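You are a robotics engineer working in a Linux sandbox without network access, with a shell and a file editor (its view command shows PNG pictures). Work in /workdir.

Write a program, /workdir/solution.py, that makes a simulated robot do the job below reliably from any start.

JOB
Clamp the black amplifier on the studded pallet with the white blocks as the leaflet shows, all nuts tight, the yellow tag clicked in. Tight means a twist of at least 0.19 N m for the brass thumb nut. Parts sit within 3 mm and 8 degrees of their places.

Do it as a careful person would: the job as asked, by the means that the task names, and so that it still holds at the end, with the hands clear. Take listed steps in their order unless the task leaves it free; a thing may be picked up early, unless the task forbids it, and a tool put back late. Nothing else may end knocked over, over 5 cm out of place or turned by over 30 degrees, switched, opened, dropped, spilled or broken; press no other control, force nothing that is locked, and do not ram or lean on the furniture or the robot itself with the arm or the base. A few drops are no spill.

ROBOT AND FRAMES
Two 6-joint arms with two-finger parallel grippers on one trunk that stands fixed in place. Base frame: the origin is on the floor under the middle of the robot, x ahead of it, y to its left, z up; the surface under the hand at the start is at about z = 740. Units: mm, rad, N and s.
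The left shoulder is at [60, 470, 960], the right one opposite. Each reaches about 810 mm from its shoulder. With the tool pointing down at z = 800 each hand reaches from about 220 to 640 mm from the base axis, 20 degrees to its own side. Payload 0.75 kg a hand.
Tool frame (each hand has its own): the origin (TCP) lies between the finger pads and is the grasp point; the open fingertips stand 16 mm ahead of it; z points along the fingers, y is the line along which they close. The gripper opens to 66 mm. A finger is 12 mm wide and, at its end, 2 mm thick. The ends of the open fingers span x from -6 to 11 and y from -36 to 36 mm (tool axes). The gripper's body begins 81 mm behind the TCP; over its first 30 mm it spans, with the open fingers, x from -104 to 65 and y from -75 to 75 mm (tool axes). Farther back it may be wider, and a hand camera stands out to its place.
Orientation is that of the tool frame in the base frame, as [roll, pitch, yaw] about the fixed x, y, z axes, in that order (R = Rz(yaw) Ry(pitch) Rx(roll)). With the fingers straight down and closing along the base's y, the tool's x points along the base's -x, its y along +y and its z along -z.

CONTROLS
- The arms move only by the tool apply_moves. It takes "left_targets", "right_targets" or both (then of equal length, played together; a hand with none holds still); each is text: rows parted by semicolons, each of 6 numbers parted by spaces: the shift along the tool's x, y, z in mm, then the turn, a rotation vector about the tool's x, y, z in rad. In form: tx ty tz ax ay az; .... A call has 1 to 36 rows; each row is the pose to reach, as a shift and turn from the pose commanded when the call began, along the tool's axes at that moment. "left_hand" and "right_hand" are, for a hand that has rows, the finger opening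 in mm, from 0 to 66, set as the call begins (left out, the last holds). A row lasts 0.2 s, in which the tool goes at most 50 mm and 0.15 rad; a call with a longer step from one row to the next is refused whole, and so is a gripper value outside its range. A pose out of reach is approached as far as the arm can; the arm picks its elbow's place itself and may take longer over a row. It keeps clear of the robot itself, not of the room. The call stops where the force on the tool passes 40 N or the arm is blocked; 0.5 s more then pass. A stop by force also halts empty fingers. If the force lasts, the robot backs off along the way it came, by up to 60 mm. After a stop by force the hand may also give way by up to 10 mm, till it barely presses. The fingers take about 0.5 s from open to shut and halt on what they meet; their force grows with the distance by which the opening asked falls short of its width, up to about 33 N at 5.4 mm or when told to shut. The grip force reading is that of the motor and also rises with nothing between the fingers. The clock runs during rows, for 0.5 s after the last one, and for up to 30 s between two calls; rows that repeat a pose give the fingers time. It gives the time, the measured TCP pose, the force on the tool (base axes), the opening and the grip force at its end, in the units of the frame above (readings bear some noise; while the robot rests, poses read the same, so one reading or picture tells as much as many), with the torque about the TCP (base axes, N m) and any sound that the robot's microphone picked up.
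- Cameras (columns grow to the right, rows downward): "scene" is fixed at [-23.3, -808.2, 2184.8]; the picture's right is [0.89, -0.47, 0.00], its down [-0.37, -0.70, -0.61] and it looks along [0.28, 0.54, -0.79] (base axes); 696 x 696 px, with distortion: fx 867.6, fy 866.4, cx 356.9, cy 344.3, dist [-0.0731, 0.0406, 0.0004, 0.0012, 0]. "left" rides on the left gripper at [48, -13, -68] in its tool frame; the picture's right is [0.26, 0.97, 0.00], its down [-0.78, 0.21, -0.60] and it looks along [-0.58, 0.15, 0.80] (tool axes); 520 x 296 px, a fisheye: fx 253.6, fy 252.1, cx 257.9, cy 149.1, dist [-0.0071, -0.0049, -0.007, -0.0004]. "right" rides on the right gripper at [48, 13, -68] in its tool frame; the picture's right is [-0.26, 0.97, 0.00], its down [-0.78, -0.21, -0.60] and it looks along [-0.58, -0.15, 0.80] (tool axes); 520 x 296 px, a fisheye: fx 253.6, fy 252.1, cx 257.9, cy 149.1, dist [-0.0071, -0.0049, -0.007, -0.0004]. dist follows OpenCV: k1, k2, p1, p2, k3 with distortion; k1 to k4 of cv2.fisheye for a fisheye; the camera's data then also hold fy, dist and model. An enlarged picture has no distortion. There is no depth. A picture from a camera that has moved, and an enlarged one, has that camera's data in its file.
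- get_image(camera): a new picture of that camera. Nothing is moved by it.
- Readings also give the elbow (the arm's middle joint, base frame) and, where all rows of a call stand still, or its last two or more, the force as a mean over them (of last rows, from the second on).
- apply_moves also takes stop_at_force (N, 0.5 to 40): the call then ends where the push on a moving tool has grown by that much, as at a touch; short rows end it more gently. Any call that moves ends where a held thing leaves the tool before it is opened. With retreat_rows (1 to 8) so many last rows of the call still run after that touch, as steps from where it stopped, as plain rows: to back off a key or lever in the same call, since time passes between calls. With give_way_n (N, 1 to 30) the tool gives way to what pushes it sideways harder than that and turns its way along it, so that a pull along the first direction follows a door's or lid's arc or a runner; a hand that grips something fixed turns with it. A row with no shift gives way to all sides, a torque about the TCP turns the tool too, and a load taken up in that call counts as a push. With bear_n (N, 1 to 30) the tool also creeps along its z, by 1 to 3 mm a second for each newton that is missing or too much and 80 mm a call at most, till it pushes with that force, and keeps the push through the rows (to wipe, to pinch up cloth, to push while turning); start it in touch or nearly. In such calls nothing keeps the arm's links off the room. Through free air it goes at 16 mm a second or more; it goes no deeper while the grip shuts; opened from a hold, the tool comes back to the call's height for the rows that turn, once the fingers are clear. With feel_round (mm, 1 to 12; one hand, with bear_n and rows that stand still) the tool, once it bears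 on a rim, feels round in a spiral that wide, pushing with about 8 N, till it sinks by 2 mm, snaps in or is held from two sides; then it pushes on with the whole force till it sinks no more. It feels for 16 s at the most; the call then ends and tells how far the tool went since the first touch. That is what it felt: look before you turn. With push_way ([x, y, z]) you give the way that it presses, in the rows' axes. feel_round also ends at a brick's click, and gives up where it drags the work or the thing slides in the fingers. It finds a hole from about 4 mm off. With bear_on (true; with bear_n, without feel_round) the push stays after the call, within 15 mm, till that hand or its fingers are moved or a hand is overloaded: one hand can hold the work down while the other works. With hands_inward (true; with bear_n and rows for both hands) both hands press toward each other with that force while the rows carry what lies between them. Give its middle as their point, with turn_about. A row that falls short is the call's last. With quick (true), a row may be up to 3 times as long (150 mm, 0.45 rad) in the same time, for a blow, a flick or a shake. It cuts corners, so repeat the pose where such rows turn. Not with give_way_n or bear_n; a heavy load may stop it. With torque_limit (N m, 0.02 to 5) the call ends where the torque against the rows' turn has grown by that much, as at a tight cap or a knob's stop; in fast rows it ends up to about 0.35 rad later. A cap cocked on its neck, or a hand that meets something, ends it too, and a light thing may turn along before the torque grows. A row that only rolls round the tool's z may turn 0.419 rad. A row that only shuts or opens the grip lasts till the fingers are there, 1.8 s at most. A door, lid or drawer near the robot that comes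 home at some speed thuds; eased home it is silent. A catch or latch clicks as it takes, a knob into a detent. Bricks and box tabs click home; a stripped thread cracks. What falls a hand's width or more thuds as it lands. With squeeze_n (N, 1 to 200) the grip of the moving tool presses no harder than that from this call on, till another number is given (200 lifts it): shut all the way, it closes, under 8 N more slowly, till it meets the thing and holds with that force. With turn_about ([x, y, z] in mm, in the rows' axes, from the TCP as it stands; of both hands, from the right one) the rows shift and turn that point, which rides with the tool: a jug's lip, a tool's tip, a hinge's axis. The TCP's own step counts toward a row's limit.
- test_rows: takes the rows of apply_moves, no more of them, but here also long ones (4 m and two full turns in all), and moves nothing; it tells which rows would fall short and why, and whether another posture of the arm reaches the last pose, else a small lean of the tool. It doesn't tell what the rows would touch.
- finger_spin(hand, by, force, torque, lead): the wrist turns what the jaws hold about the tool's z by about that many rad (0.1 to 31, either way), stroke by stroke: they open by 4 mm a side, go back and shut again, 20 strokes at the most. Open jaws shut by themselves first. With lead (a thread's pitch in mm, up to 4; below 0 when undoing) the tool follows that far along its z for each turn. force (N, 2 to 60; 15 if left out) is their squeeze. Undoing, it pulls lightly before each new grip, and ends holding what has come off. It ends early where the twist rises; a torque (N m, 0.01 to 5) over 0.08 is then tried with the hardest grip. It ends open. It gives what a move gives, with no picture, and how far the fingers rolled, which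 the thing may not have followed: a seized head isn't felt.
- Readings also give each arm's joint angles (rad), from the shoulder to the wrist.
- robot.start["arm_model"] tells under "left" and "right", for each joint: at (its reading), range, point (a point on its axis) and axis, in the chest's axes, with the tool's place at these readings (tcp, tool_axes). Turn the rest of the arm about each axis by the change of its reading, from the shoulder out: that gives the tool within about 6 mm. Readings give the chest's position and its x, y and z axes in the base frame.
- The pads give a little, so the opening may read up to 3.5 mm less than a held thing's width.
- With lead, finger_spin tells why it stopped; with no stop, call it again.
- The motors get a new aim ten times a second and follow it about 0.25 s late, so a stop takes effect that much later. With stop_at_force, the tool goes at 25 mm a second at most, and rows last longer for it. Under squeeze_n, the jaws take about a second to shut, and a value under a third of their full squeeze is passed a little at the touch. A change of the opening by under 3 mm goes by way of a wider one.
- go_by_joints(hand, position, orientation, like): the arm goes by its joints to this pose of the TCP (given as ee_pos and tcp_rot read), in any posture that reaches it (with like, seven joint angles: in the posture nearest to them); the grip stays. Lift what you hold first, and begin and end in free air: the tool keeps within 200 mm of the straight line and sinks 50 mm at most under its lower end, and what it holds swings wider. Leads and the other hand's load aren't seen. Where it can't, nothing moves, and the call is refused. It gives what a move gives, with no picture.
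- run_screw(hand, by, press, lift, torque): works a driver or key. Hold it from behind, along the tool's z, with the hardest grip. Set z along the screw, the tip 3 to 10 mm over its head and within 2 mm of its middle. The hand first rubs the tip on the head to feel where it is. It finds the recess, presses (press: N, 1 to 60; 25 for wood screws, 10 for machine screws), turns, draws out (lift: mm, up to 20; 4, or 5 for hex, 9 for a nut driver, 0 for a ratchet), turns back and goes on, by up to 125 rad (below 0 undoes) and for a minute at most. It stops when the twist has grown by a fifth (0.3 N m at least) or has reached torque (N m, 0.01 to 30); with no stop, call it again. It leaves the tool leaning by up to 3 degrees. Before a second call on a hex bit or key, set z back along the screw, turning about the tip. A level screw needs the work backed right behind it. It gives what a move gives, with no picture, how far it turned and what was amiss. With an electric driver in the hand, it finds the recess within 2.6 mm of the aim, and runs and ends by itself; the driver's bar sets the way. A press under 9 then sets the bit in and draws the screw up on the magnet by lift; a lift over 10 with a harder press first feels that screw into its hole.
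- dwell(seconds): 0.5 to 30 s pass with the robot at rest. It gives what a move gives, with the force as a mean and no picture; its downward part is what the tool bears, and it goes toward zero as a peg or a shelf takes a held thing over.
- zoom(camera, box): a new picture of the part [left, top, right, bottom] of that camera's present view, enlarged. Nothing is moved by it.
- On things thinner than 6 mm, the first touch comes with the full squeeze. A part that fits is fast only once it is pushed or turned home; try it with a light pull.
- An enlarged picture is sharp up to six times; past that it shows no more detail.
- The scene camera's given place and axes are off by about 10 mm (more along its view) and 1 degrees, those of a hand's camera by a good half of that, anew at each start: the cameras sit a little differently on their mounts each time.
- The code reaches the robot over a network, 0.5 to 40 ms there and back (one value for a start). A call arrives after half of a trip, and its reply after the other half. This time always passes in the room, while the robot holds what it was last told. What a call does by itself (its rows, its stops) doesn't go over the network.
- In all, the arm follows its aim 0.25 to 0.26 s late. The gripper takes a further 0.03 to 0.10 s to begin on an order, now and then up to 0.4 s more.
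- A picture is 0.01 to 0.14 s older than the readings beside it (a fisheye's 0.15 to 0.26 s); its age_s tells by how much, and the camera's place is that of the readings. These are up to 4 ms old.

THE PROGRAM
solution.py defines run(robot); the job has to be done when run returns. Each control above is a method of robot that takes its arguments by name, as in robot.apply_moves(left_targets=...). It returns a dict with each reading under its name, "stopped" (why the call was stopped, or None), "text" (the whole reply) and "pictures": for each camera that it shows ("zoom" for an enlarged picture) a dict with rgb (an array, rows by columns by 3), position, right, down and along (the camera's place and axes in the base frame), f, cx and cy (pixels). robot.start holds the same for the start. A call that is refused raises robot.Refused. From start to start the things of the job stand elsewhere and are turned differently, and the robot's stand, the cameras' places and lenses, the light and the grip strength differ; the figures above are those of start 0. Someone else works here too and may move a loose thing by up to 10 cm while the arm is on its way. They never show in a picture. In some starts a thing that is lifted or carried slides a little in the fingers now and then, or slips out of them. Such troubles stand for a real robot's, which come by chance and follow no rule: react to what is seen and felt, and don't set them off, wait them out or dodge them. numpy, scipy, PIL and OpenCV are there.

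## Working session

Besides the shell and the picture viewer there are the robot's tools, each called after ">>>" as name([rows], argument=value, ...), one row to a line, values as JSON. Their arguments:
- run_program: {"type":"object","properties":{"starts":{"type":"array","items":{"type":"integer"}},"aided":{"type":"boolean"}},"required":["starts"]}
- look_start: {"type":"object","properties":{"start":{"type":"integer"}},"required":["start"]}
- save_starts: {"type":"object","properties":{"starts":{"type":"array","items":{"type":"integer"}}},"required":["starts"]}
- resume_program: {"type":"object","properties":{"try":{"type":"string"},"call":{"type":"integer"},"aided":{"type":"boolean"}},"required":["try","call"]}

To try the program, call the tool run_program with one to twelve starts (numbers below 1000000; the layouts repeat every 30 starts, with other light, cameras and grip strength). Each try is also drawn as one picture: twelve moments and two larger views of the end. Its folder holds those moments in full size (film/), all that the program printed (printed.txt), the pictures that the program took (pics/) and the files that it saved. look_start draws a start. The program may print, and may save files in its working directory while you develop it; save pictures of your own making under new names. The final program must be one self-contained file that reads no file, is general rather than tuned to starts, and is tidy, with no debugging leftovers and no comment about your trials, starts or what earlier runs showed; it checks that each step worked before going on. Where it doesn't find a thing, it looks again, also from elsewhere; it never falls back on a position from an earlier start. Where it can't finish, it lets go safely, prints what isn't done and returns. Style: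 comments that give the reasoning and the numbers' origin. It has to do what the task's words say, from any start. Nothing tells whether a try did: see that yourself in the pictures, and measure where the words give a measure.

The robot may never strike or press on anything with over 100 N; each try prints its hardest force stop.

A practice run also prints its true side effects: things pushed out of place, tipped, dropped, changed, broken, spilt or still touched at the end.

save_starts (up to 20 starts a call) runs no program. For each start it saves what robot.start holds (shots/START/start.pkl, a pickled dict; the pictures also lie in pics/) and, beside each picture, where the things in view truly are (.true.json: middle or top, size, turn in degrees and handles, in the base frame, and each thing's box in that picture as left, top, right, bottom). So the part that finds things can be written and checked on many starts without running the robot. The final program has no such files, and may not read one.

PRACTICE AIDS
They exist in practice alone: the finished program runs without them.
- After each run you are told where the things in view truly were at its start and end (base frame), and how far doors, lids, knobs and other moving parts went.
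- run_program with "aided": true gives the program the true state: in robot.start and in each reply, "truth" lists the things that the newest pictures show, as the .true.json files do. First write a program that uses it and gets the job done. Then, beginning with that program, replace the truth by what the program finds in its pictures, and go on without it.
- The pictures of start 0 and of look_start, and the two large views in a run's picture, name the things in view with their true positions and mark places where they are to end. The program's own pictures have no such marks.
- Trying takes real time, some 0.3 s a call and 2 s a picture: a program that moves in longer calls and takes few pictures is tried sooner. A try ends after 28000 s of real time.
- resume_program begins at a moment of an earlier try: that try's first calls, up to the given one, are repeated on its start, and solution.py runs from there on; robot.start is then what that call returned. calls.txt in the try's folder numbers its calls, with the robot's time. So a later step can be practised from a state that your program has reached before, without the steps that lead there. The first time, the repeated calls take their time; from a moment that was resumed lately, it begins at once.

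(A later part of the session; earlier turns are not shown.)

View /workdir/dev/m0.png

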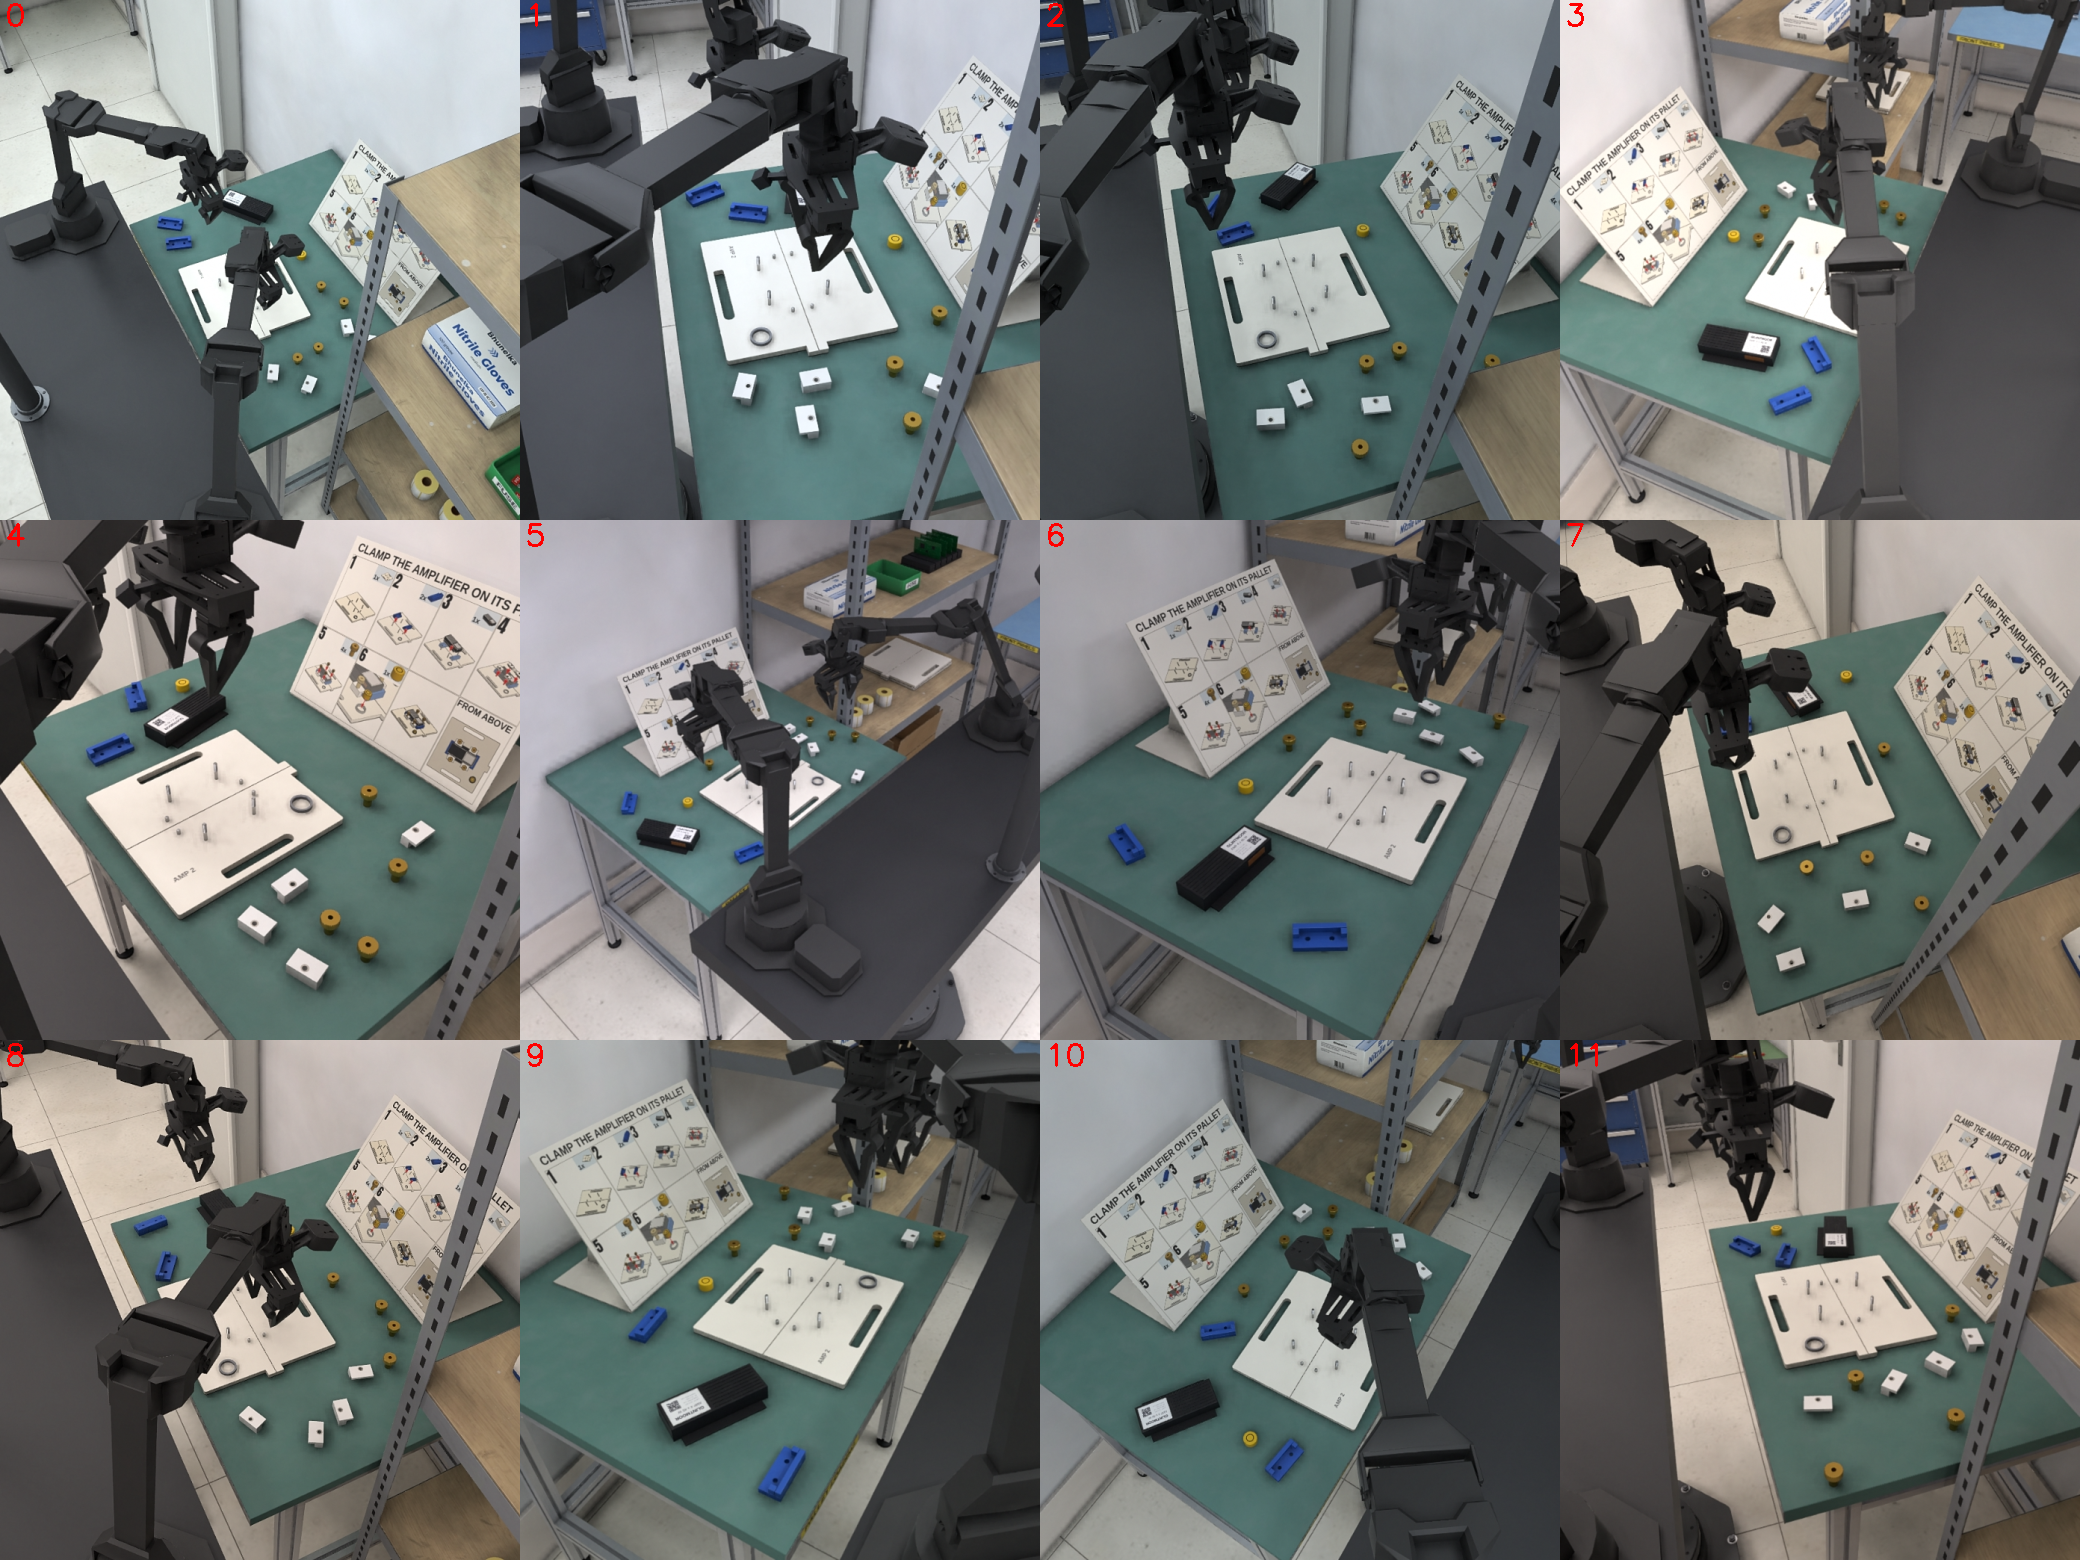

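View /workdir/dev/m12.png

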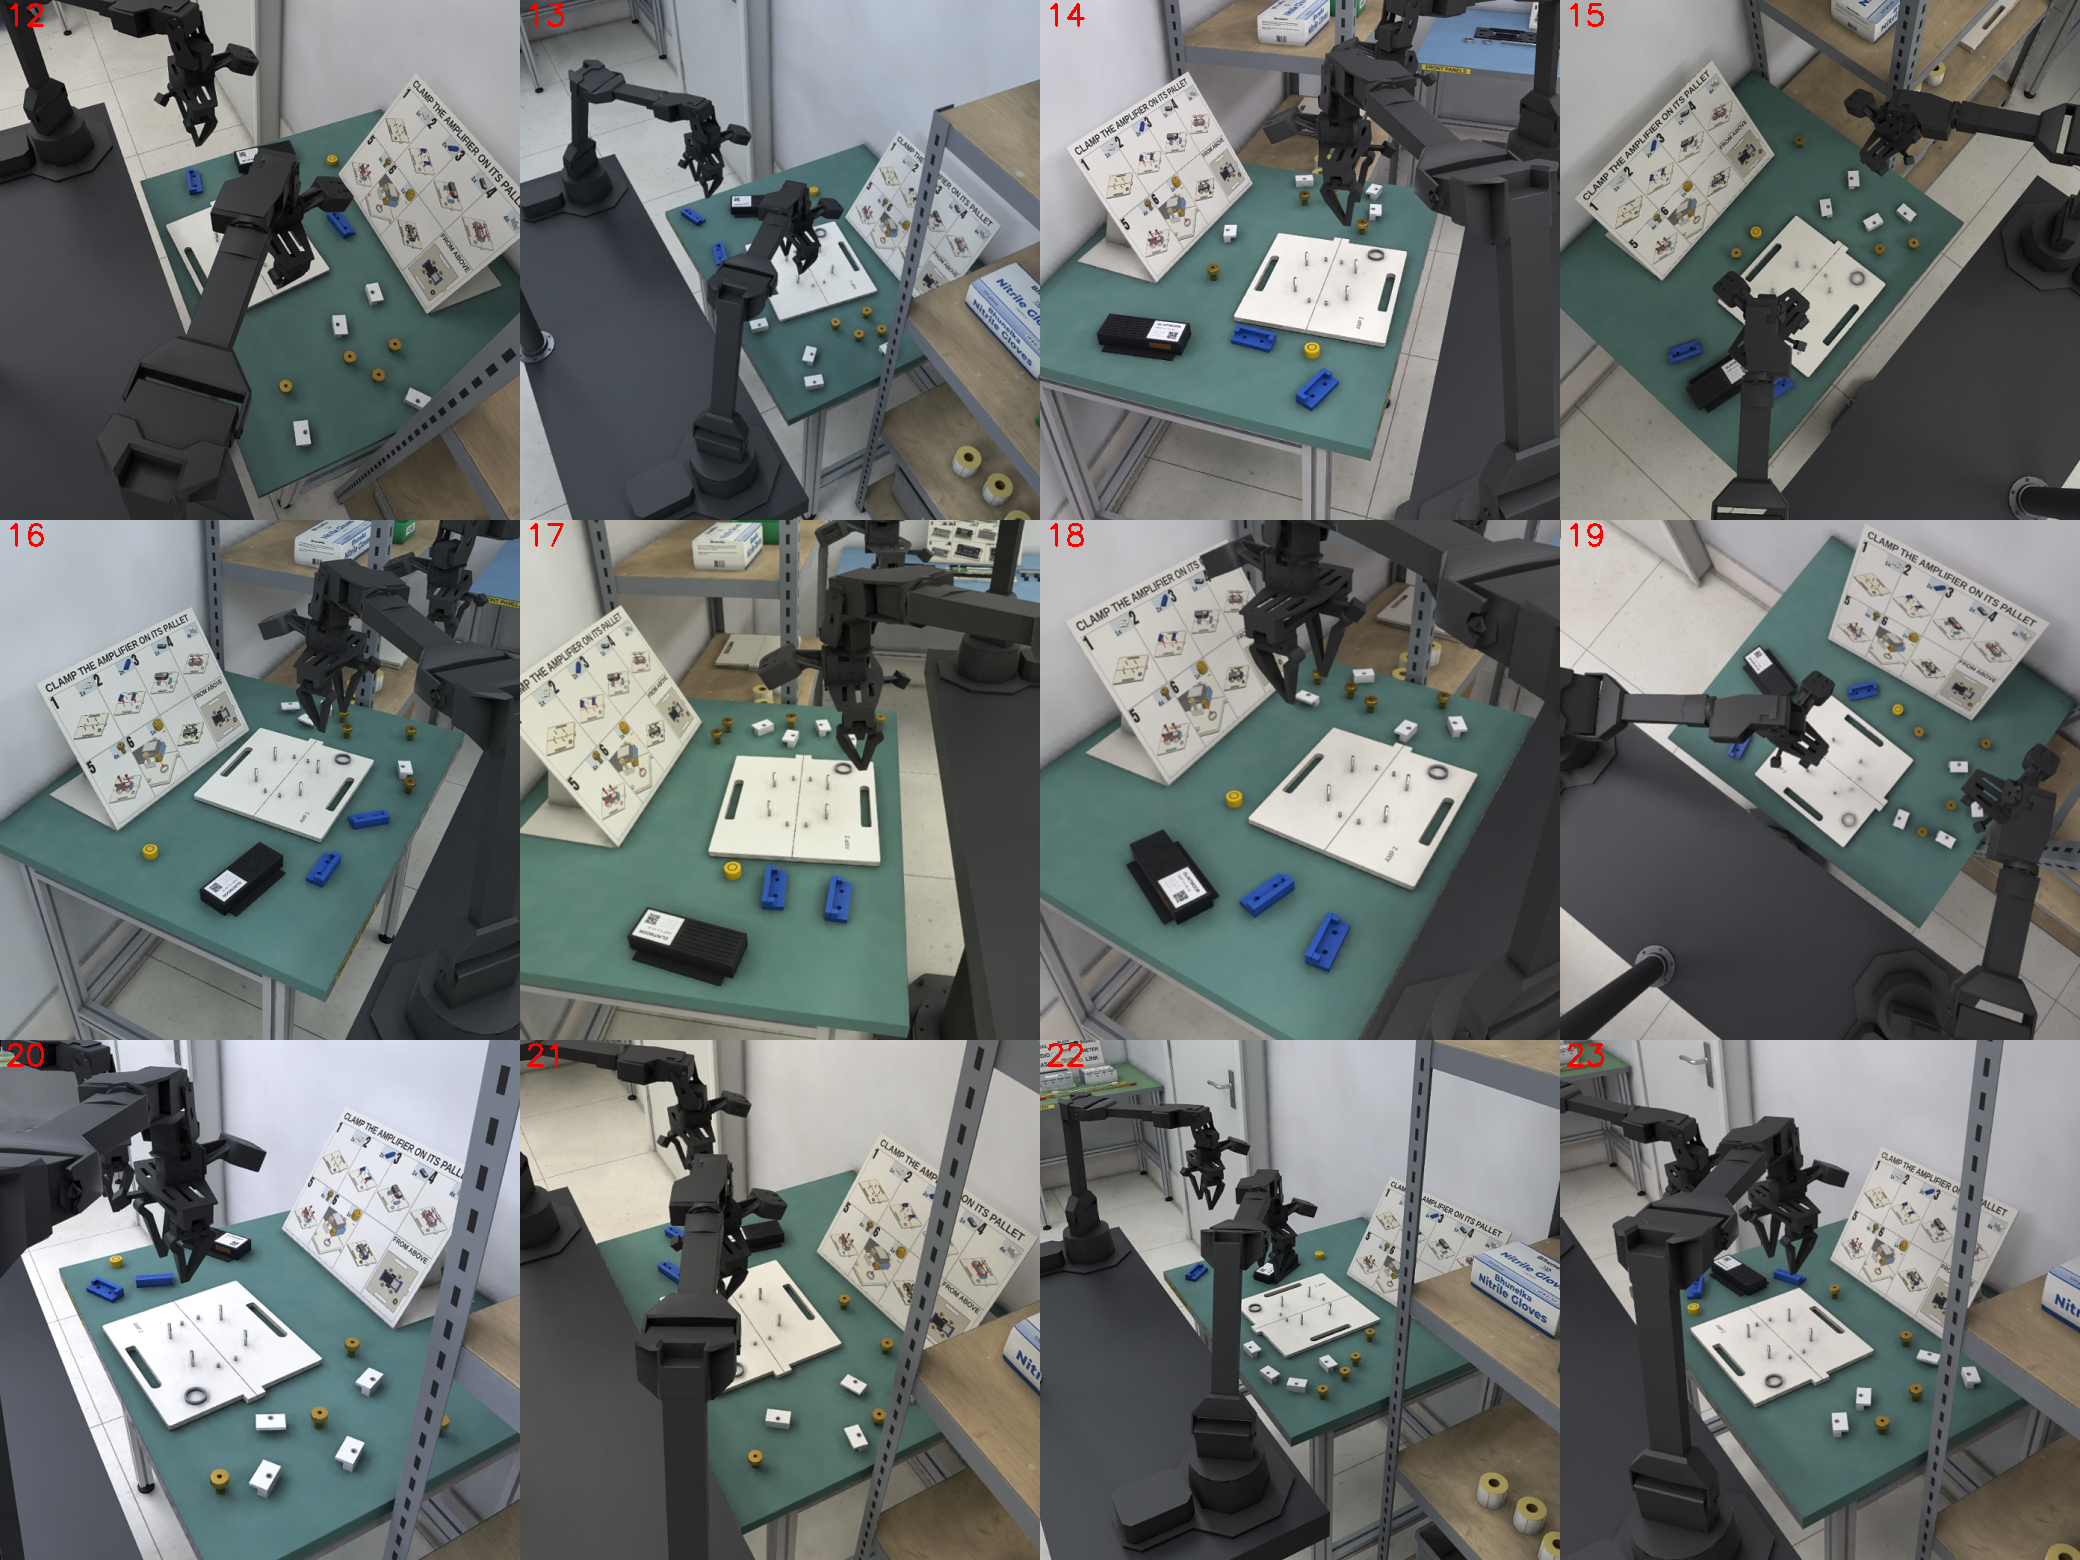

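View /workdir/dev/m24.png

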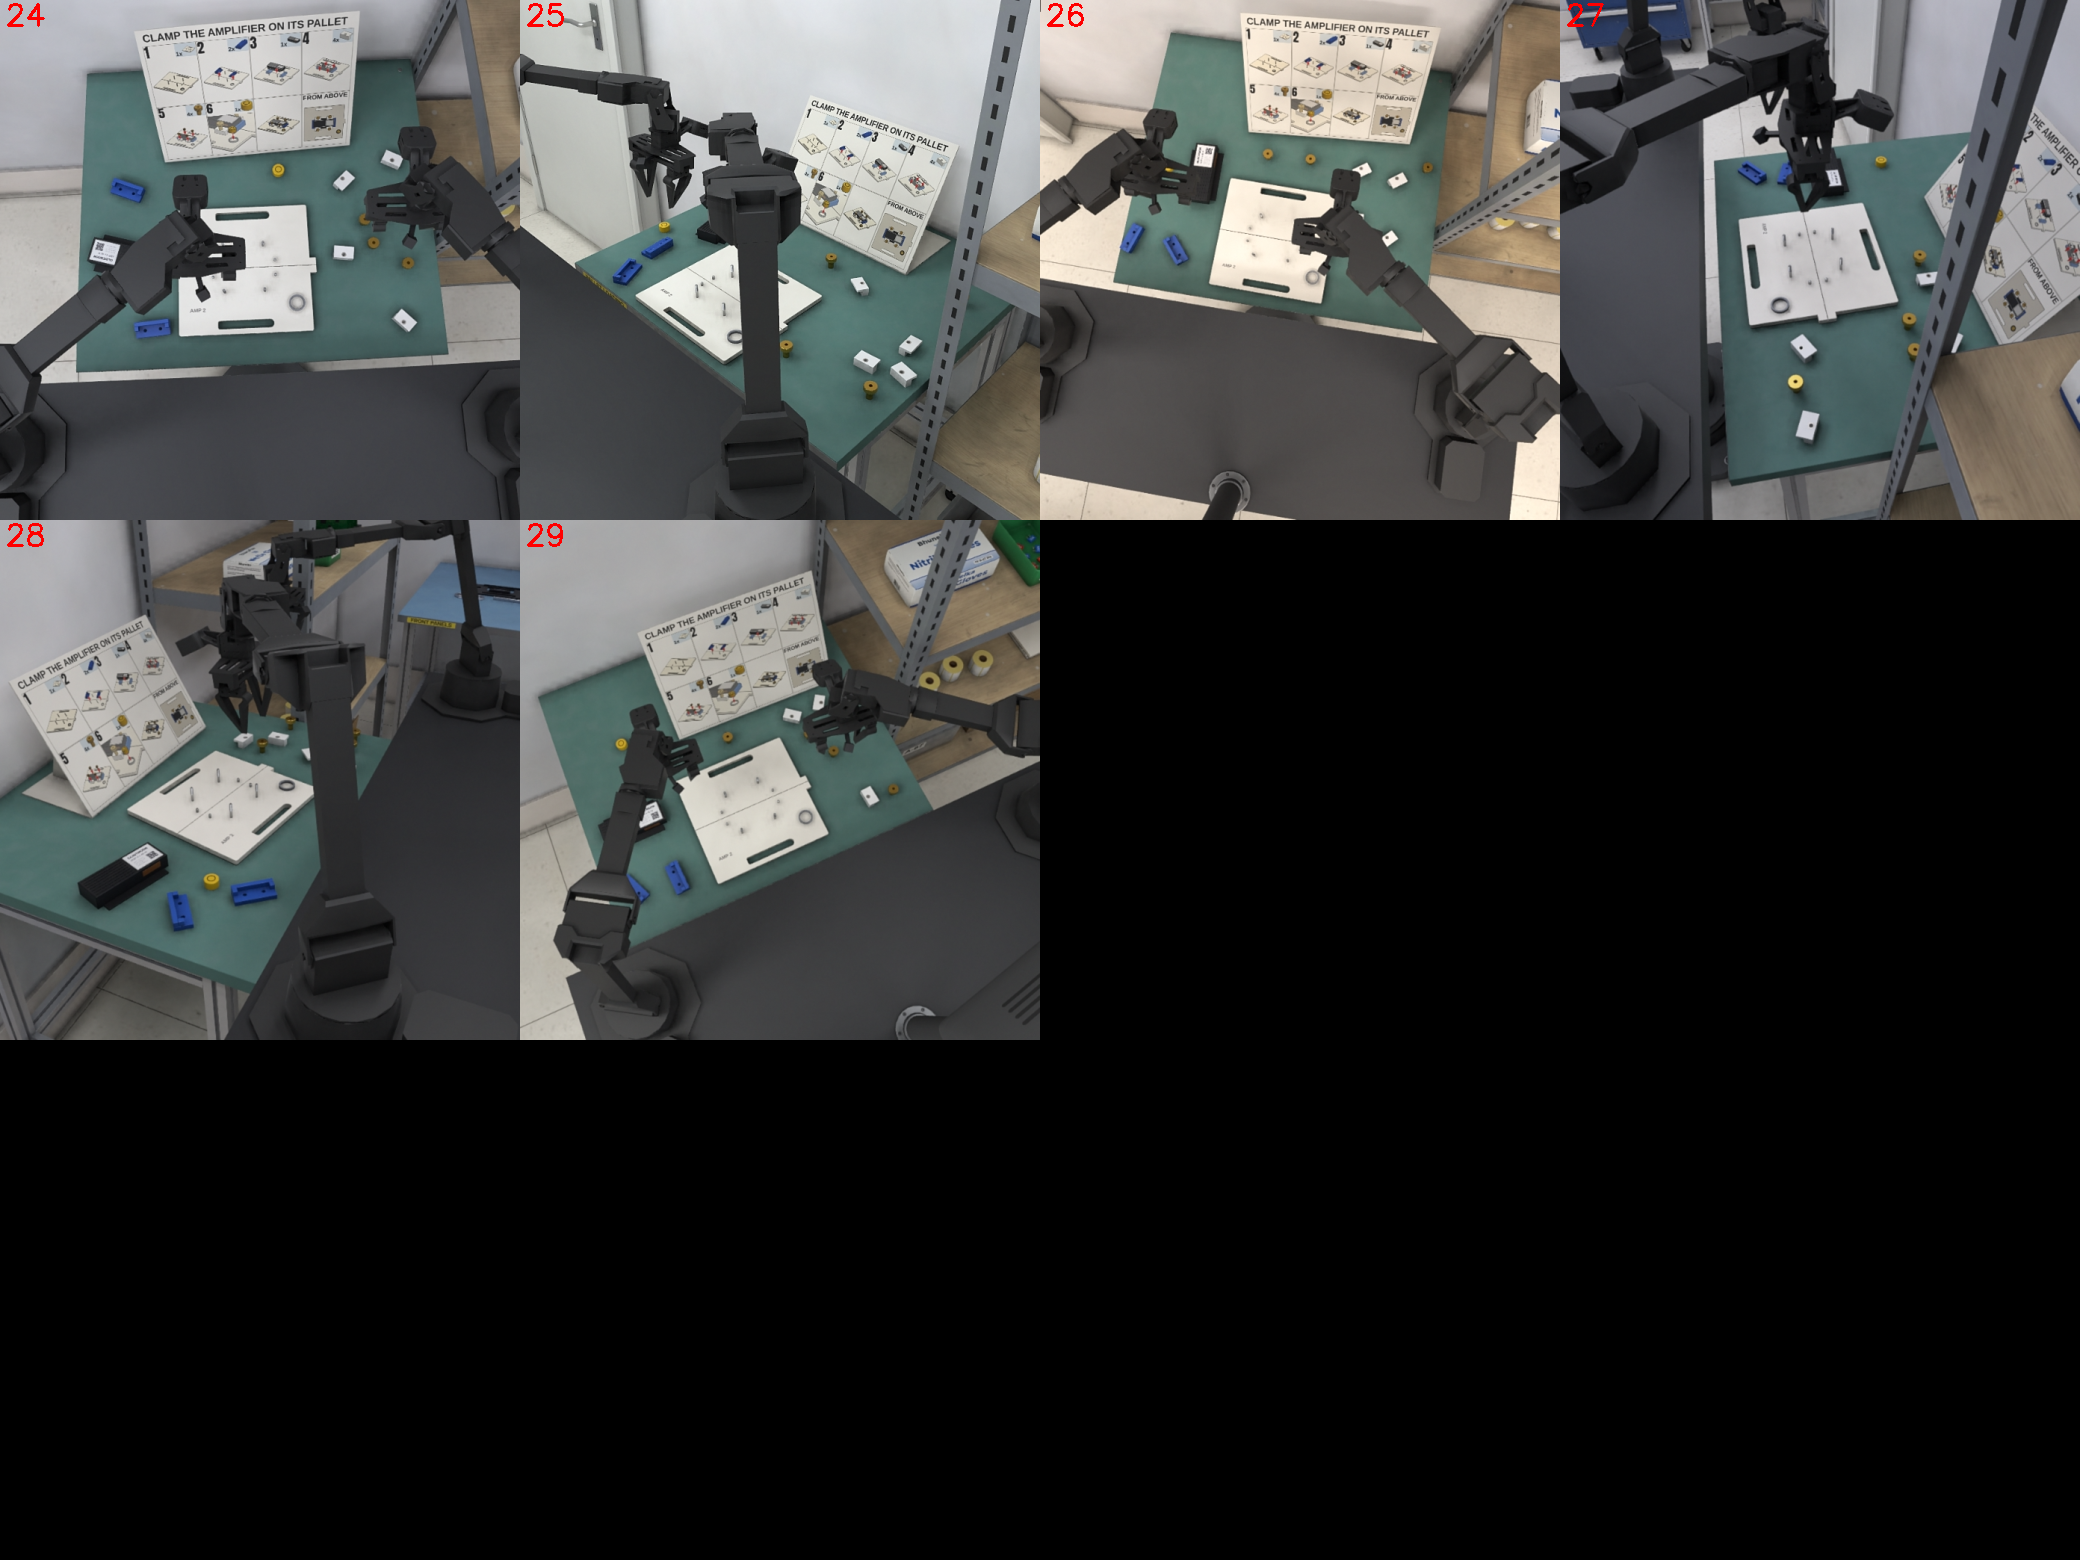

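```bash
cd /workdir; cat > solution.py <<'E'
import numpy as np, cv2, pickle
def run(robot):
    print([m for m in dir(robot) if not m.startswith('_')])
    print(robot.start.get('truth'))
    out=[]
    for box in [(180,10,490,230),(190,50,270,130),(260,45,340,125),(330,40,410,120),(400,35,480,115),(200,125,290,215),(270,120,360,210),(330,120,420,210),(390,110,480,200)]:
        r=robot.zoom(camera='scene',box=list(box))
        print(r['text']); print({k:(v if k!='rgb' else v.shape) for k,v in r['pictures']['zoom'].items()})
    r=robot.zoom(camera='left',box=[200,50,320,170])
    print(r['text']); print({k:(v if k!='rgb' else v.shape) for k,v in r['pictures']['zoom'].items()})
    r=robot.zoom(camera='left',box=[0,0,520,296])
    print(r['text']); print({k:(v if k!='rgb' else v.shape) for k,v in r['pictures']['zoom'].items()})
    r=robot.get_image(camera='left')
    print(r.keys(), r['text'])
E
```

```text
(no output)
```

>>> run_program(starts=[24], aided=true)

```text
start 24: the program ran to its end; ended at 1 s after 12 calls; force stops 0; side effects: none; picture: runs/004_start24/film.png
truly, at the start (base frame, mm): studded pallet middle [398.0, 23.0, 762.0], turned -90.0 degrees; blue rest middle [280.0, 226.0, 749.0], turned 5.0 degrees; blue rest middle [588.0, 283.0, 749.0], turned -23.0 degrees; black amplifier middle [434.0, 283.0, 754.0], turned 74.0 degrees; white clamp block middle [422.0, -185.0, 749.0], turned -97.0 degrees; white clamp block middle [271.0, -301.0, 749.0], turned -136.0 degrees; white clamp block middle [632.0, -313.0, 749.0], turned -118.0 degrees; white clamp block middle [585.0, -199.0, 749.0], turned 133.0 degrees; brass thumb nut middle [437.0, -248.0, 754.0], turned 104.0 degrees; brass thumb nut middle [490.0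, -234.0, 754.0], turned -110.0 degrees; brass thumb nut middle [497.0, -291.0, 754.0], turned -117.0 degrees; brass thumb nut middle [390.0, -317.0, 754.0], turned 1.0 degrees; yellow code tag middle [619.0, -55.0, 748.0], turned -112.0 degrees; box of nitrile gloves middle [621.0, -570.0, 1064.0], turned -90.0 degrees
truly, at the end (base frame, mm): studded pallet middle [398.0, 23.0, 762.0], turned -90.0 degrees; blue rest middle [280.0, 226.0, 749.0], turned 5.0 degrees; blue rest middle [588.0, 283.0, 749.0], turned -23.0 degrees; black amplifier middle [434.0, 283.0, 754.0], turned 74.0 degrees; white clamp block middle [422.0, -185.0, 749.0], turned -97.0 degrees; white clamp block middle [271.0, -301.0, 749.0], turned -136.0 degrees; white clamp block middle [632.0, -313.0, 749.0], turned -118.0 degrees; white clamp block middle [585.0, -199.0, 749.0], turned 133.0 degrees; brass thumb nut middle [437.0, -248.0, 754.0], turned 104.0 degrees; brass thumb nut middle [490.0, -234.0, 754.0], turned -110.0 degrees; brass thumb nut middle [497.0, -291.0, 754.0], turned -117.0 degrees; brass thumb nut middle [390.0, -317.0, 754.0], turned 1.0 degrees; yellow code tag middle [619.0, -55.0, 748.0], turned -112.0 degrees; box of nitrile gloves middle [621.0, -570.0, 1064.0], turned -90.0 degrees
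6, 3)}
8.41 times; it has an f, cx and cy of its own
{'position': array([ 202.3,   -4.1, 1793. ]), 'right': array([-0.06  , -0.9982,  0.    ]), 'down': array([-0.9742,  0.0585, -0.2178]), 'along': array([ 0.2174, -0.0131, -0.976 ]), 'f': 5683.6, 'cx': 237.6, 'cy': 2600.4, 'age_s': 0.079, 'rgb': (696, 696, 3)}
8.37 times; it has an f, cx and cy of its own
{'position': array([ 202.3,   -4.1, 1793. ]), 'right': array([-0.06  , -0.9982,  0.    ]), 'down': array([-0.9742,  0.0585, -0.2178]), 'along': array([ 0.2174, -0.0131, -0.976 ]), 'f': 5654.6, 'cx': -355.9, 'cy': 2634.1, 'age_s': 0.086, 'rgb': (696, 696, 3)}
7.55 times; it has an f, cx and cy of its own
{'position': array([ 202.3,   -4.1, 1793. ]), 'right': array([-0.06  , -0.9982,  0.    ]), 'down': array([-0.9742,  0.0585, -0.2178]), 'along': array([ 0.2174, -0.0131, -0.976 ]), 'f': 5098.0, 'cx': 1201.1, 'cy': 1676.8, 'age_s': 0.102, 'rgb': (696, 696, 3)}
7.58 times; it has an f, cx and cy of its own
{'position': array([ 202.3,   -4.1, 1793. ]), 'right': array([-0.06  , -0.9982,  0.    ]), 'down': array([-0.9742,  0.0585, -0.2178]), 'along': array([ 0.2174, -0.0131, -0.976 ]), 'f': 5121.5, 'cx': 669.2, 'cy': 1718.7, 'age_s': 0.076, 'rgb': (696, 696, 3)}
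7.60 times; it has an f, cx and cy of its own
{'position': array([ 202.3,   -4.1, 1793. ]), 'right': array([-0.06  , -0.9982,  0.    ]), 'down': array([-0.9742,  0.0585, -0.2178]), 'along': array([ 0.2174, -0.0131, -0.976 ]), 'f': 5135.8, 'cx': 209.9, 'cy': 1721.5, 'age_s': 0.082, 'rgb': (696, 696, 3)}
7.56 times; it has an f, cx and cy of its own
{'position': array([ 202.3,   -4.1, 1793. ]), 'right': array([-0.06  , -0.9982,  0.    ]), 'down': array([-0.9742,  0.0585, -0.2178]), 'along': array([ 0.2174, -0.0131, -0.976 ]), 'f': 5107.4, 'cx': -247.1, 'cy': 1792.2, 'age_s': 0.099, 'rgb': (696, 696, 3)}
4.01 times; it has an f, cx and cy of its own
{'position': array([ 295.7,   73.8, 1089.6]), 'right': array([-0.2521,  0.9675,  0.0227]), 'down': array([0.785 , 0.1906, 0.5894]), 'along': array([ 0.5659,  0.1664, -0.8075]), 'f': 1017.8, 'cx': 250.2, 'cy': 432.9, 'age_s': 0.183, 'rgb': (520, 520, 3)}
0.48 times; it has an f, cx and cy of its own
{'position': array([ 295.7,   73.8, 1089.6]), 'right': array([-0.2521,  0.9675,  0.0227]), 'down': array([0.785 , 0.1906, 0.5894]), 'along': array([ 0.5659,  0.1664, -0.8075]), 'f': 121.3, 'cx': 259.8, 'cy': 259.8, 'age_s': 0.189, 'rgb': (520, 520, 3)}
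dict_keys(['stopped', 'text', 'taken', 'truth', 'pictures']) taken
```

```bash
cd /workdir; ls runs/004_start24 runs/004_start24/*/; head -c 1500 runs/004_start24/printed.txt; cat runs/004_start24/calls.txt | head -5; python3 - <<'E'
import cv2,glob,numpy as np
fs=sorted(glob.glob('runs/004_start24/pics/*zoom.png'))
print(fs)
ims=[cv2.resize(cv2.imread(f),(500,500),interpolation=cv2.INTER_AREA) for f in fs[1:9]]
cv2.imwrite('dev/leaf.png',np.vstack([np.hstack(ims[:4]),np.hstack(ims[4:])]))
E
```

```text
runs/004_start24:
calls.txt
film
film.png
pics
printed.txt
solution.py

runs/004_start24/film/:
00_0s.png
01_0s.png
02_0s.png
03_0s.png
04_0s.png
05_0s.png
06_1s.png
07_1s.png
08_1s.png
09_1s.png
10_1s.png
11_1s.png

runs/004_start24/pics/:
000_left.json
000_left.png
000_right.json
000_right.png
000_scene.json
000_scene.png
001_zoom.json
001_zoom.png
002_zoom.json
002_zoom.png
003_zoom.json
003_zoom.png
004_zoom.json
004_zoom.png
005_zoom.json
005_zoom.png
006_zoom.json
006_zoom.png
007_zoom.json
007_zoom.png
008_zoom.json
008_zoom.png
009_zoom.json
009_zoom.png
010_zoom.json
010_zoom.png
011_zoom.json
011_zoom.png
012_left.json
012_left.png
['Refused', 'start']
[{'name': 'studded pallet', 'centre': [398.0, 23.0, 762.0], 'size': [294.0, 274.0, 44.0], 'yaw': -90.0, 'tilt': 0, 'foot_top_z': [740.0, 784.0]}, {'name': 'blue rest', 'centre': [280.0, 226.0, 749.0], 'size': [32.0, 72.0, 19.0], 'yaw': 5.0, 'tilt': 0, 'foot_top_z': [740.0, 759.0]}, {'name': 'blue rest', 'centre': [588.0, 283.0, 749.0], 'size': [32.0, 72.0, 19.0], 'yaw': -23.0, 'tilt': 0, 'foot_top_z': [740.0, 759.0]}, {'name': 'black amplifier', 'centre': [434.0, 283.0, 754.0], 'size': [150.0, 84.0, 28.0], 'yaw': 74.0, 'tilt': 0, 'foot_top_z': [740.0, 768.0]}, {'name': 'white clamp block', 'centre': [422.0, -185.0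, 749.0], 'size': [42.0, 26.0, 18.0], 'yaw': -97.0, 'tilt': 0, 'foot_top_z': [740.0, 758.0]}, {'name': 'white clamp block', 'centre': [271.0, -301.0, 749.0], 'size': [42.0, 26.0, 18.0], 'yaw': -136.0, 'tilt': 0, 'foot_top_z': [740.0, 758.0]}, {'name': 'white clamp block', 'centre': [632.0, -313.0, 749.0], 'size': [42.0, 26.0, 18.0], 'yaw': -118.0, 'tilt': 0, 'foot_top_z': [740.0, 758.0]}, {'name': 'white clamp block', 'centre': [585.0, -199.0, 749.0], 'size': [42.0, 26.0, 18.0], 'yaw': 133.0, 'tilt': 0, 'foot_top_z': [740.0, 758.0]}, {'name': 'brass thumb nut', 'centre': [437.0, -248.0, 754.0], 'size': [25.0, 25.0, 29.0], 'yaw': 104.0, 'tilt': 0, 'foot_top_z': [740.0, 769.0]}, {'name': 'brass thumb nut', 'centre': [490.0, -234.0, 754.0], 'size': [25.0, 25.0, 29.0], 'yaw': -110.0, 'tilt': 0, 'foot_top_z': [740.0, 769.0]}, {'name': 'brass thumb nut1 0.1 s zoom
2 0.1 s zoom
3 0.1 s zoom
4 0.2 s zoom
5 0.2 s zoom
['runs/004_start24/pics/001_zoom.png', 'runs/004_start24/pics/002_zoom.png', 'runs/004_start24/pics/003_zoom.png', 'runs/004_start24/pics/004_zoom.png', 'runs/004_start24/pics/005_zoom.png', 'runs/004_start24/pics/006_zoom.png', 'runs/004_start24/pics/007_zoom.png', 'runs/004_start24/pics/008_zoom.png', 'runs/004_start24/pics/009_zoom.png', 'runs/004_start24/pics/010_zoom.png', 'runs/004_start24/pics/011_zoom.png']
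```

View /workdir/dev/leaf.png

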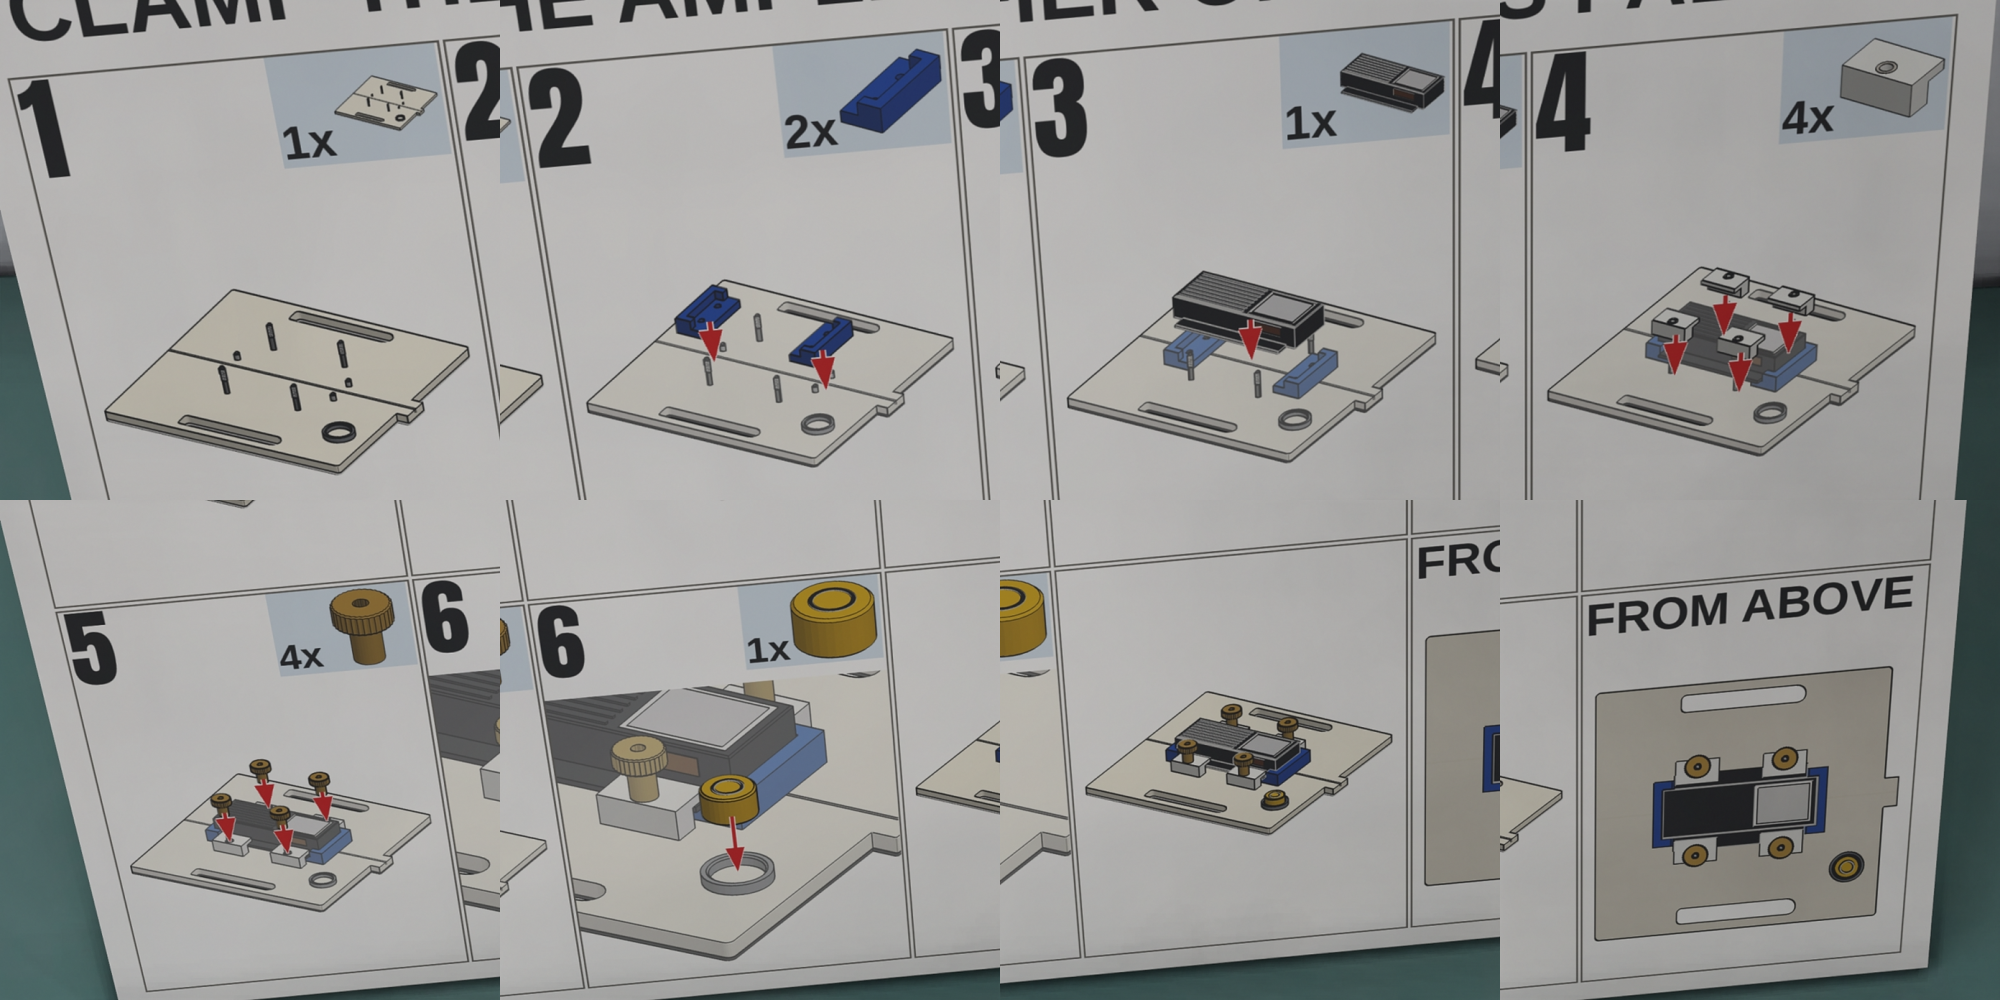

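```bash
cd /workdir; cat > solution.py <<'E'
import numpy as np, cv2, pickle
def proj(p,P):
    d=np.array(P,float)-p['position']
    x=d@p['right']/(d@p['along']); y=d@p['down']/(d@p['along'])
    r2=x*x+y*y; k=p['dist']; s=1+k[0]*r2+k[1]*r2*r2
    return p['cx']+p['f']*x*s, p['cy']+p['fy']*y*s, d@p['along']
def run(robot):
    p=robot.start['pictures']['scene']
    out=[]
    for t in robot.start['truth']:
        if t['name'].split()[-1] not in ('pallet','rest','amplifier','block','nut','tag'): continue
        u,v,d=proj(p,t['centre'])
        h=max(max(t['size'][:2])*0.62+15,50)*p['f']/d
        if u-h<0 or v-h<0 or u+h>696 or v+h>696: continue
        r=robot.zoom(camera='scene',box=[int(u-h),int(v-h),int(u+h),int(v+h)])
        out.append((t,r['pictures']['zoom']))
    pickle.dump(out,open('zooms.pkl','wb'))
E
```

```text
(no output)
```

>>> run_program(starts=[4,9], aided=true)

```text
start 4: the program ran to its end; ended at 0 s after 13 calls; force stops 0; side effects: none; picture: runs/005_start4/film.png
truly, at the start (base frame, mm): studded pallet middle [431.0, -106.0, 762.0], turned -1.0 degrees; blue rest middle [482.0, 231.0, 749.0], turned -20.0 degrees; blue rest middle [371.0, 117.0, 749.0], turned 89.0 degrees; black amplifier middle [519.0, 112.0, 754.0], turned -167.0 degrees; white clamp block middle [620.0, -335.0, 749.0], turned -179.0 degrees; white clamp block middle [360.0, -395.0, 749.0], turned -73.0 degrees; white clamp block middle [422.0, -289.0, 749.0], turned 2.0 degrees; white clamp block middle [352.0, -311.0, 749.0], turned -76.0 degrees; brass thumb nut middle [545.0, -363.0, 754.0], turned 15.0 degrees; brass thumb nut middle [419.0, -368.0, 754.0], turned -137.0 degrees; brass thumb nut middle [618.0, -237.0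, 754.0], turned 129.0 degrees; brass thumb nut middle [428.0, -424.0, 754.0], turned 24.0 degrees; yellow code tag middle [572.0, 208.0, 748.0], turned -130.0 degrees
truly, at the end (base frame, mm): studded pallet middle [431.0, -106.0, 762.0], turned -1.0 degrees; blue rest middle [482.0, 231.0, 749.0], turned -20.0 degrees; blue rest middle [371.0, 117.0, 749.0], turned 89.0 degrees; black amplifier middle [519.0, 112.0, 754.0], turned -167.0 degrees; white clamp block middle [620.0, -335.0, 749.0], turned -179.0 degrees; white clamp block middle [360.0, -395.0, 749.0], turned -73.0 degrees; white clamp block middle [422.0, -289.0, 749.0], turned 2.0 degrees; white clamp block middle [352.0, -311.0, 749.0], turned -76.0 degrees; brass thumb nut middle [545.0, -363.0, 754.0], turned 15.0 degrees; brass thumb nut middle [419.0, -368.0, 754.0], turned -137.0 degrees; brass thumb nut middle [618.0, -237.0, 754.0], turned 129.0 degrees; brass thumb nut middle [428.0, -424.0, 754.0], turned 24.0 degrees; yellow code tag middle [572.0, 208.0, 748.0], turned -130.0 degrees

start 9: the program ran to its end; ended at 0 s after 13 calls; force stops 0; side effects: none; picture: runs/005_start9/film.png
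truly, at the start (base frame, mm): studded pallet middle [438.0, 87.0, 762.0], turned -88.0 degrees; blue rest middle [304.0, 400.0, 749.0], turned -178.0 degrees; blue rest middle [643.0, 266.0, 749.0], turned -171.0 degrees; black amplifier middle [446.0, 351.0, 754.0], turned 61.0 degrees; white clamp block middle [348.0, -201.0, 749.0], turned -87.0 degrees; white clamp block middle [519.0, -243.0, 749.0], turned -121.0 degrees; white clamp block middle [489.0, -104.0, 749.0], turned -76.0 degrees; white clamp block middle [579.0, -176.0, 749.0], turned -72.0 degrees; brass thumb nut middle [294.0, -219.0, 754.0], turned 7.0 degrees; brass thumb nut middle [661.0, -230.0, 754.0], turned -46.0 degrees; brass thumb nut middle [560.0, -95.0, 754.0], turned 2.0 degrees; brass thumb nut middle [634.0, 15.0, 754.0], turned 97.0 degrees; yellow code tag middle [622.0, 128.0, 748.0], turned 58.0 degrees
truly, at the end (base frame, mm): studded pallet middle [438.0, 87.0, 762.0], turned -88.0 degrees; blue rest middle [304.0, 400.0, 749.0], turned -178.0 degrees; blue rest middle [643.0, 266.0, 749.0], turned -171.0 degrees; black amplifier middle [446.0, 351.0, 754.0], turned 61.0 degrees; white clamp block middle [348.0, -201.0, 749.0], turned -87.0 degrees; white clamp block middle [519.0, -243.0, 749.0], turned -121.0 degrees; white clamp block middle [489.0, -104.0, 749.0], turned -76.0 degrees; white clamp block middle [579.0, -176.0, 749.0], turned -72.0 degrees; brass thumb nut middle [294.0, -219.0, 754.0], turned 7.0 degrees; brass thumb nut middle [661.0, -230.0, 754.0], turned -46.0 degrees; brass thumb nut middle [560.0, -95.0, 754.0], turned 2.0 degrees; brass thumb nut middle [634.0, 15.0, 754.0], turned 97.0 degrees; yellow code tag middle [622.0, 128.0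, 748.0], turned 58.0 degrees
```

```bash
cd /workdir; ls runs/005_start4; python3 - <<'E'
import cv2,glob,numpy as np,pickle
ims=[]
for s,idx in ((4,[1,2,3,4,5,6,8,12]),(9,[1,2,3,12])):
    o=pickle.load(open(f'runs/005_start{s}/zooms.pkl','rb'))
    for i in idx:
        t,p=o[i]
        im=cv2.resize(p['rgb'][:,:,::-1],(450,450),interpolation=cv2.INTER_AREA)
        cv2.putText(im,f"{s}.{i} {t['yaw']}",(5,25),0,.8,(0,0,255),2)
        ims.append(im)
cv2.imwrite('dev/a.png',np.vstack([np.hstack(ims[i:i+4]) for i in (0,4,8)]))
E
```

```text
calls.txt
film
film.png
pics
printed.txt
solution.py
zooms.pkl
```

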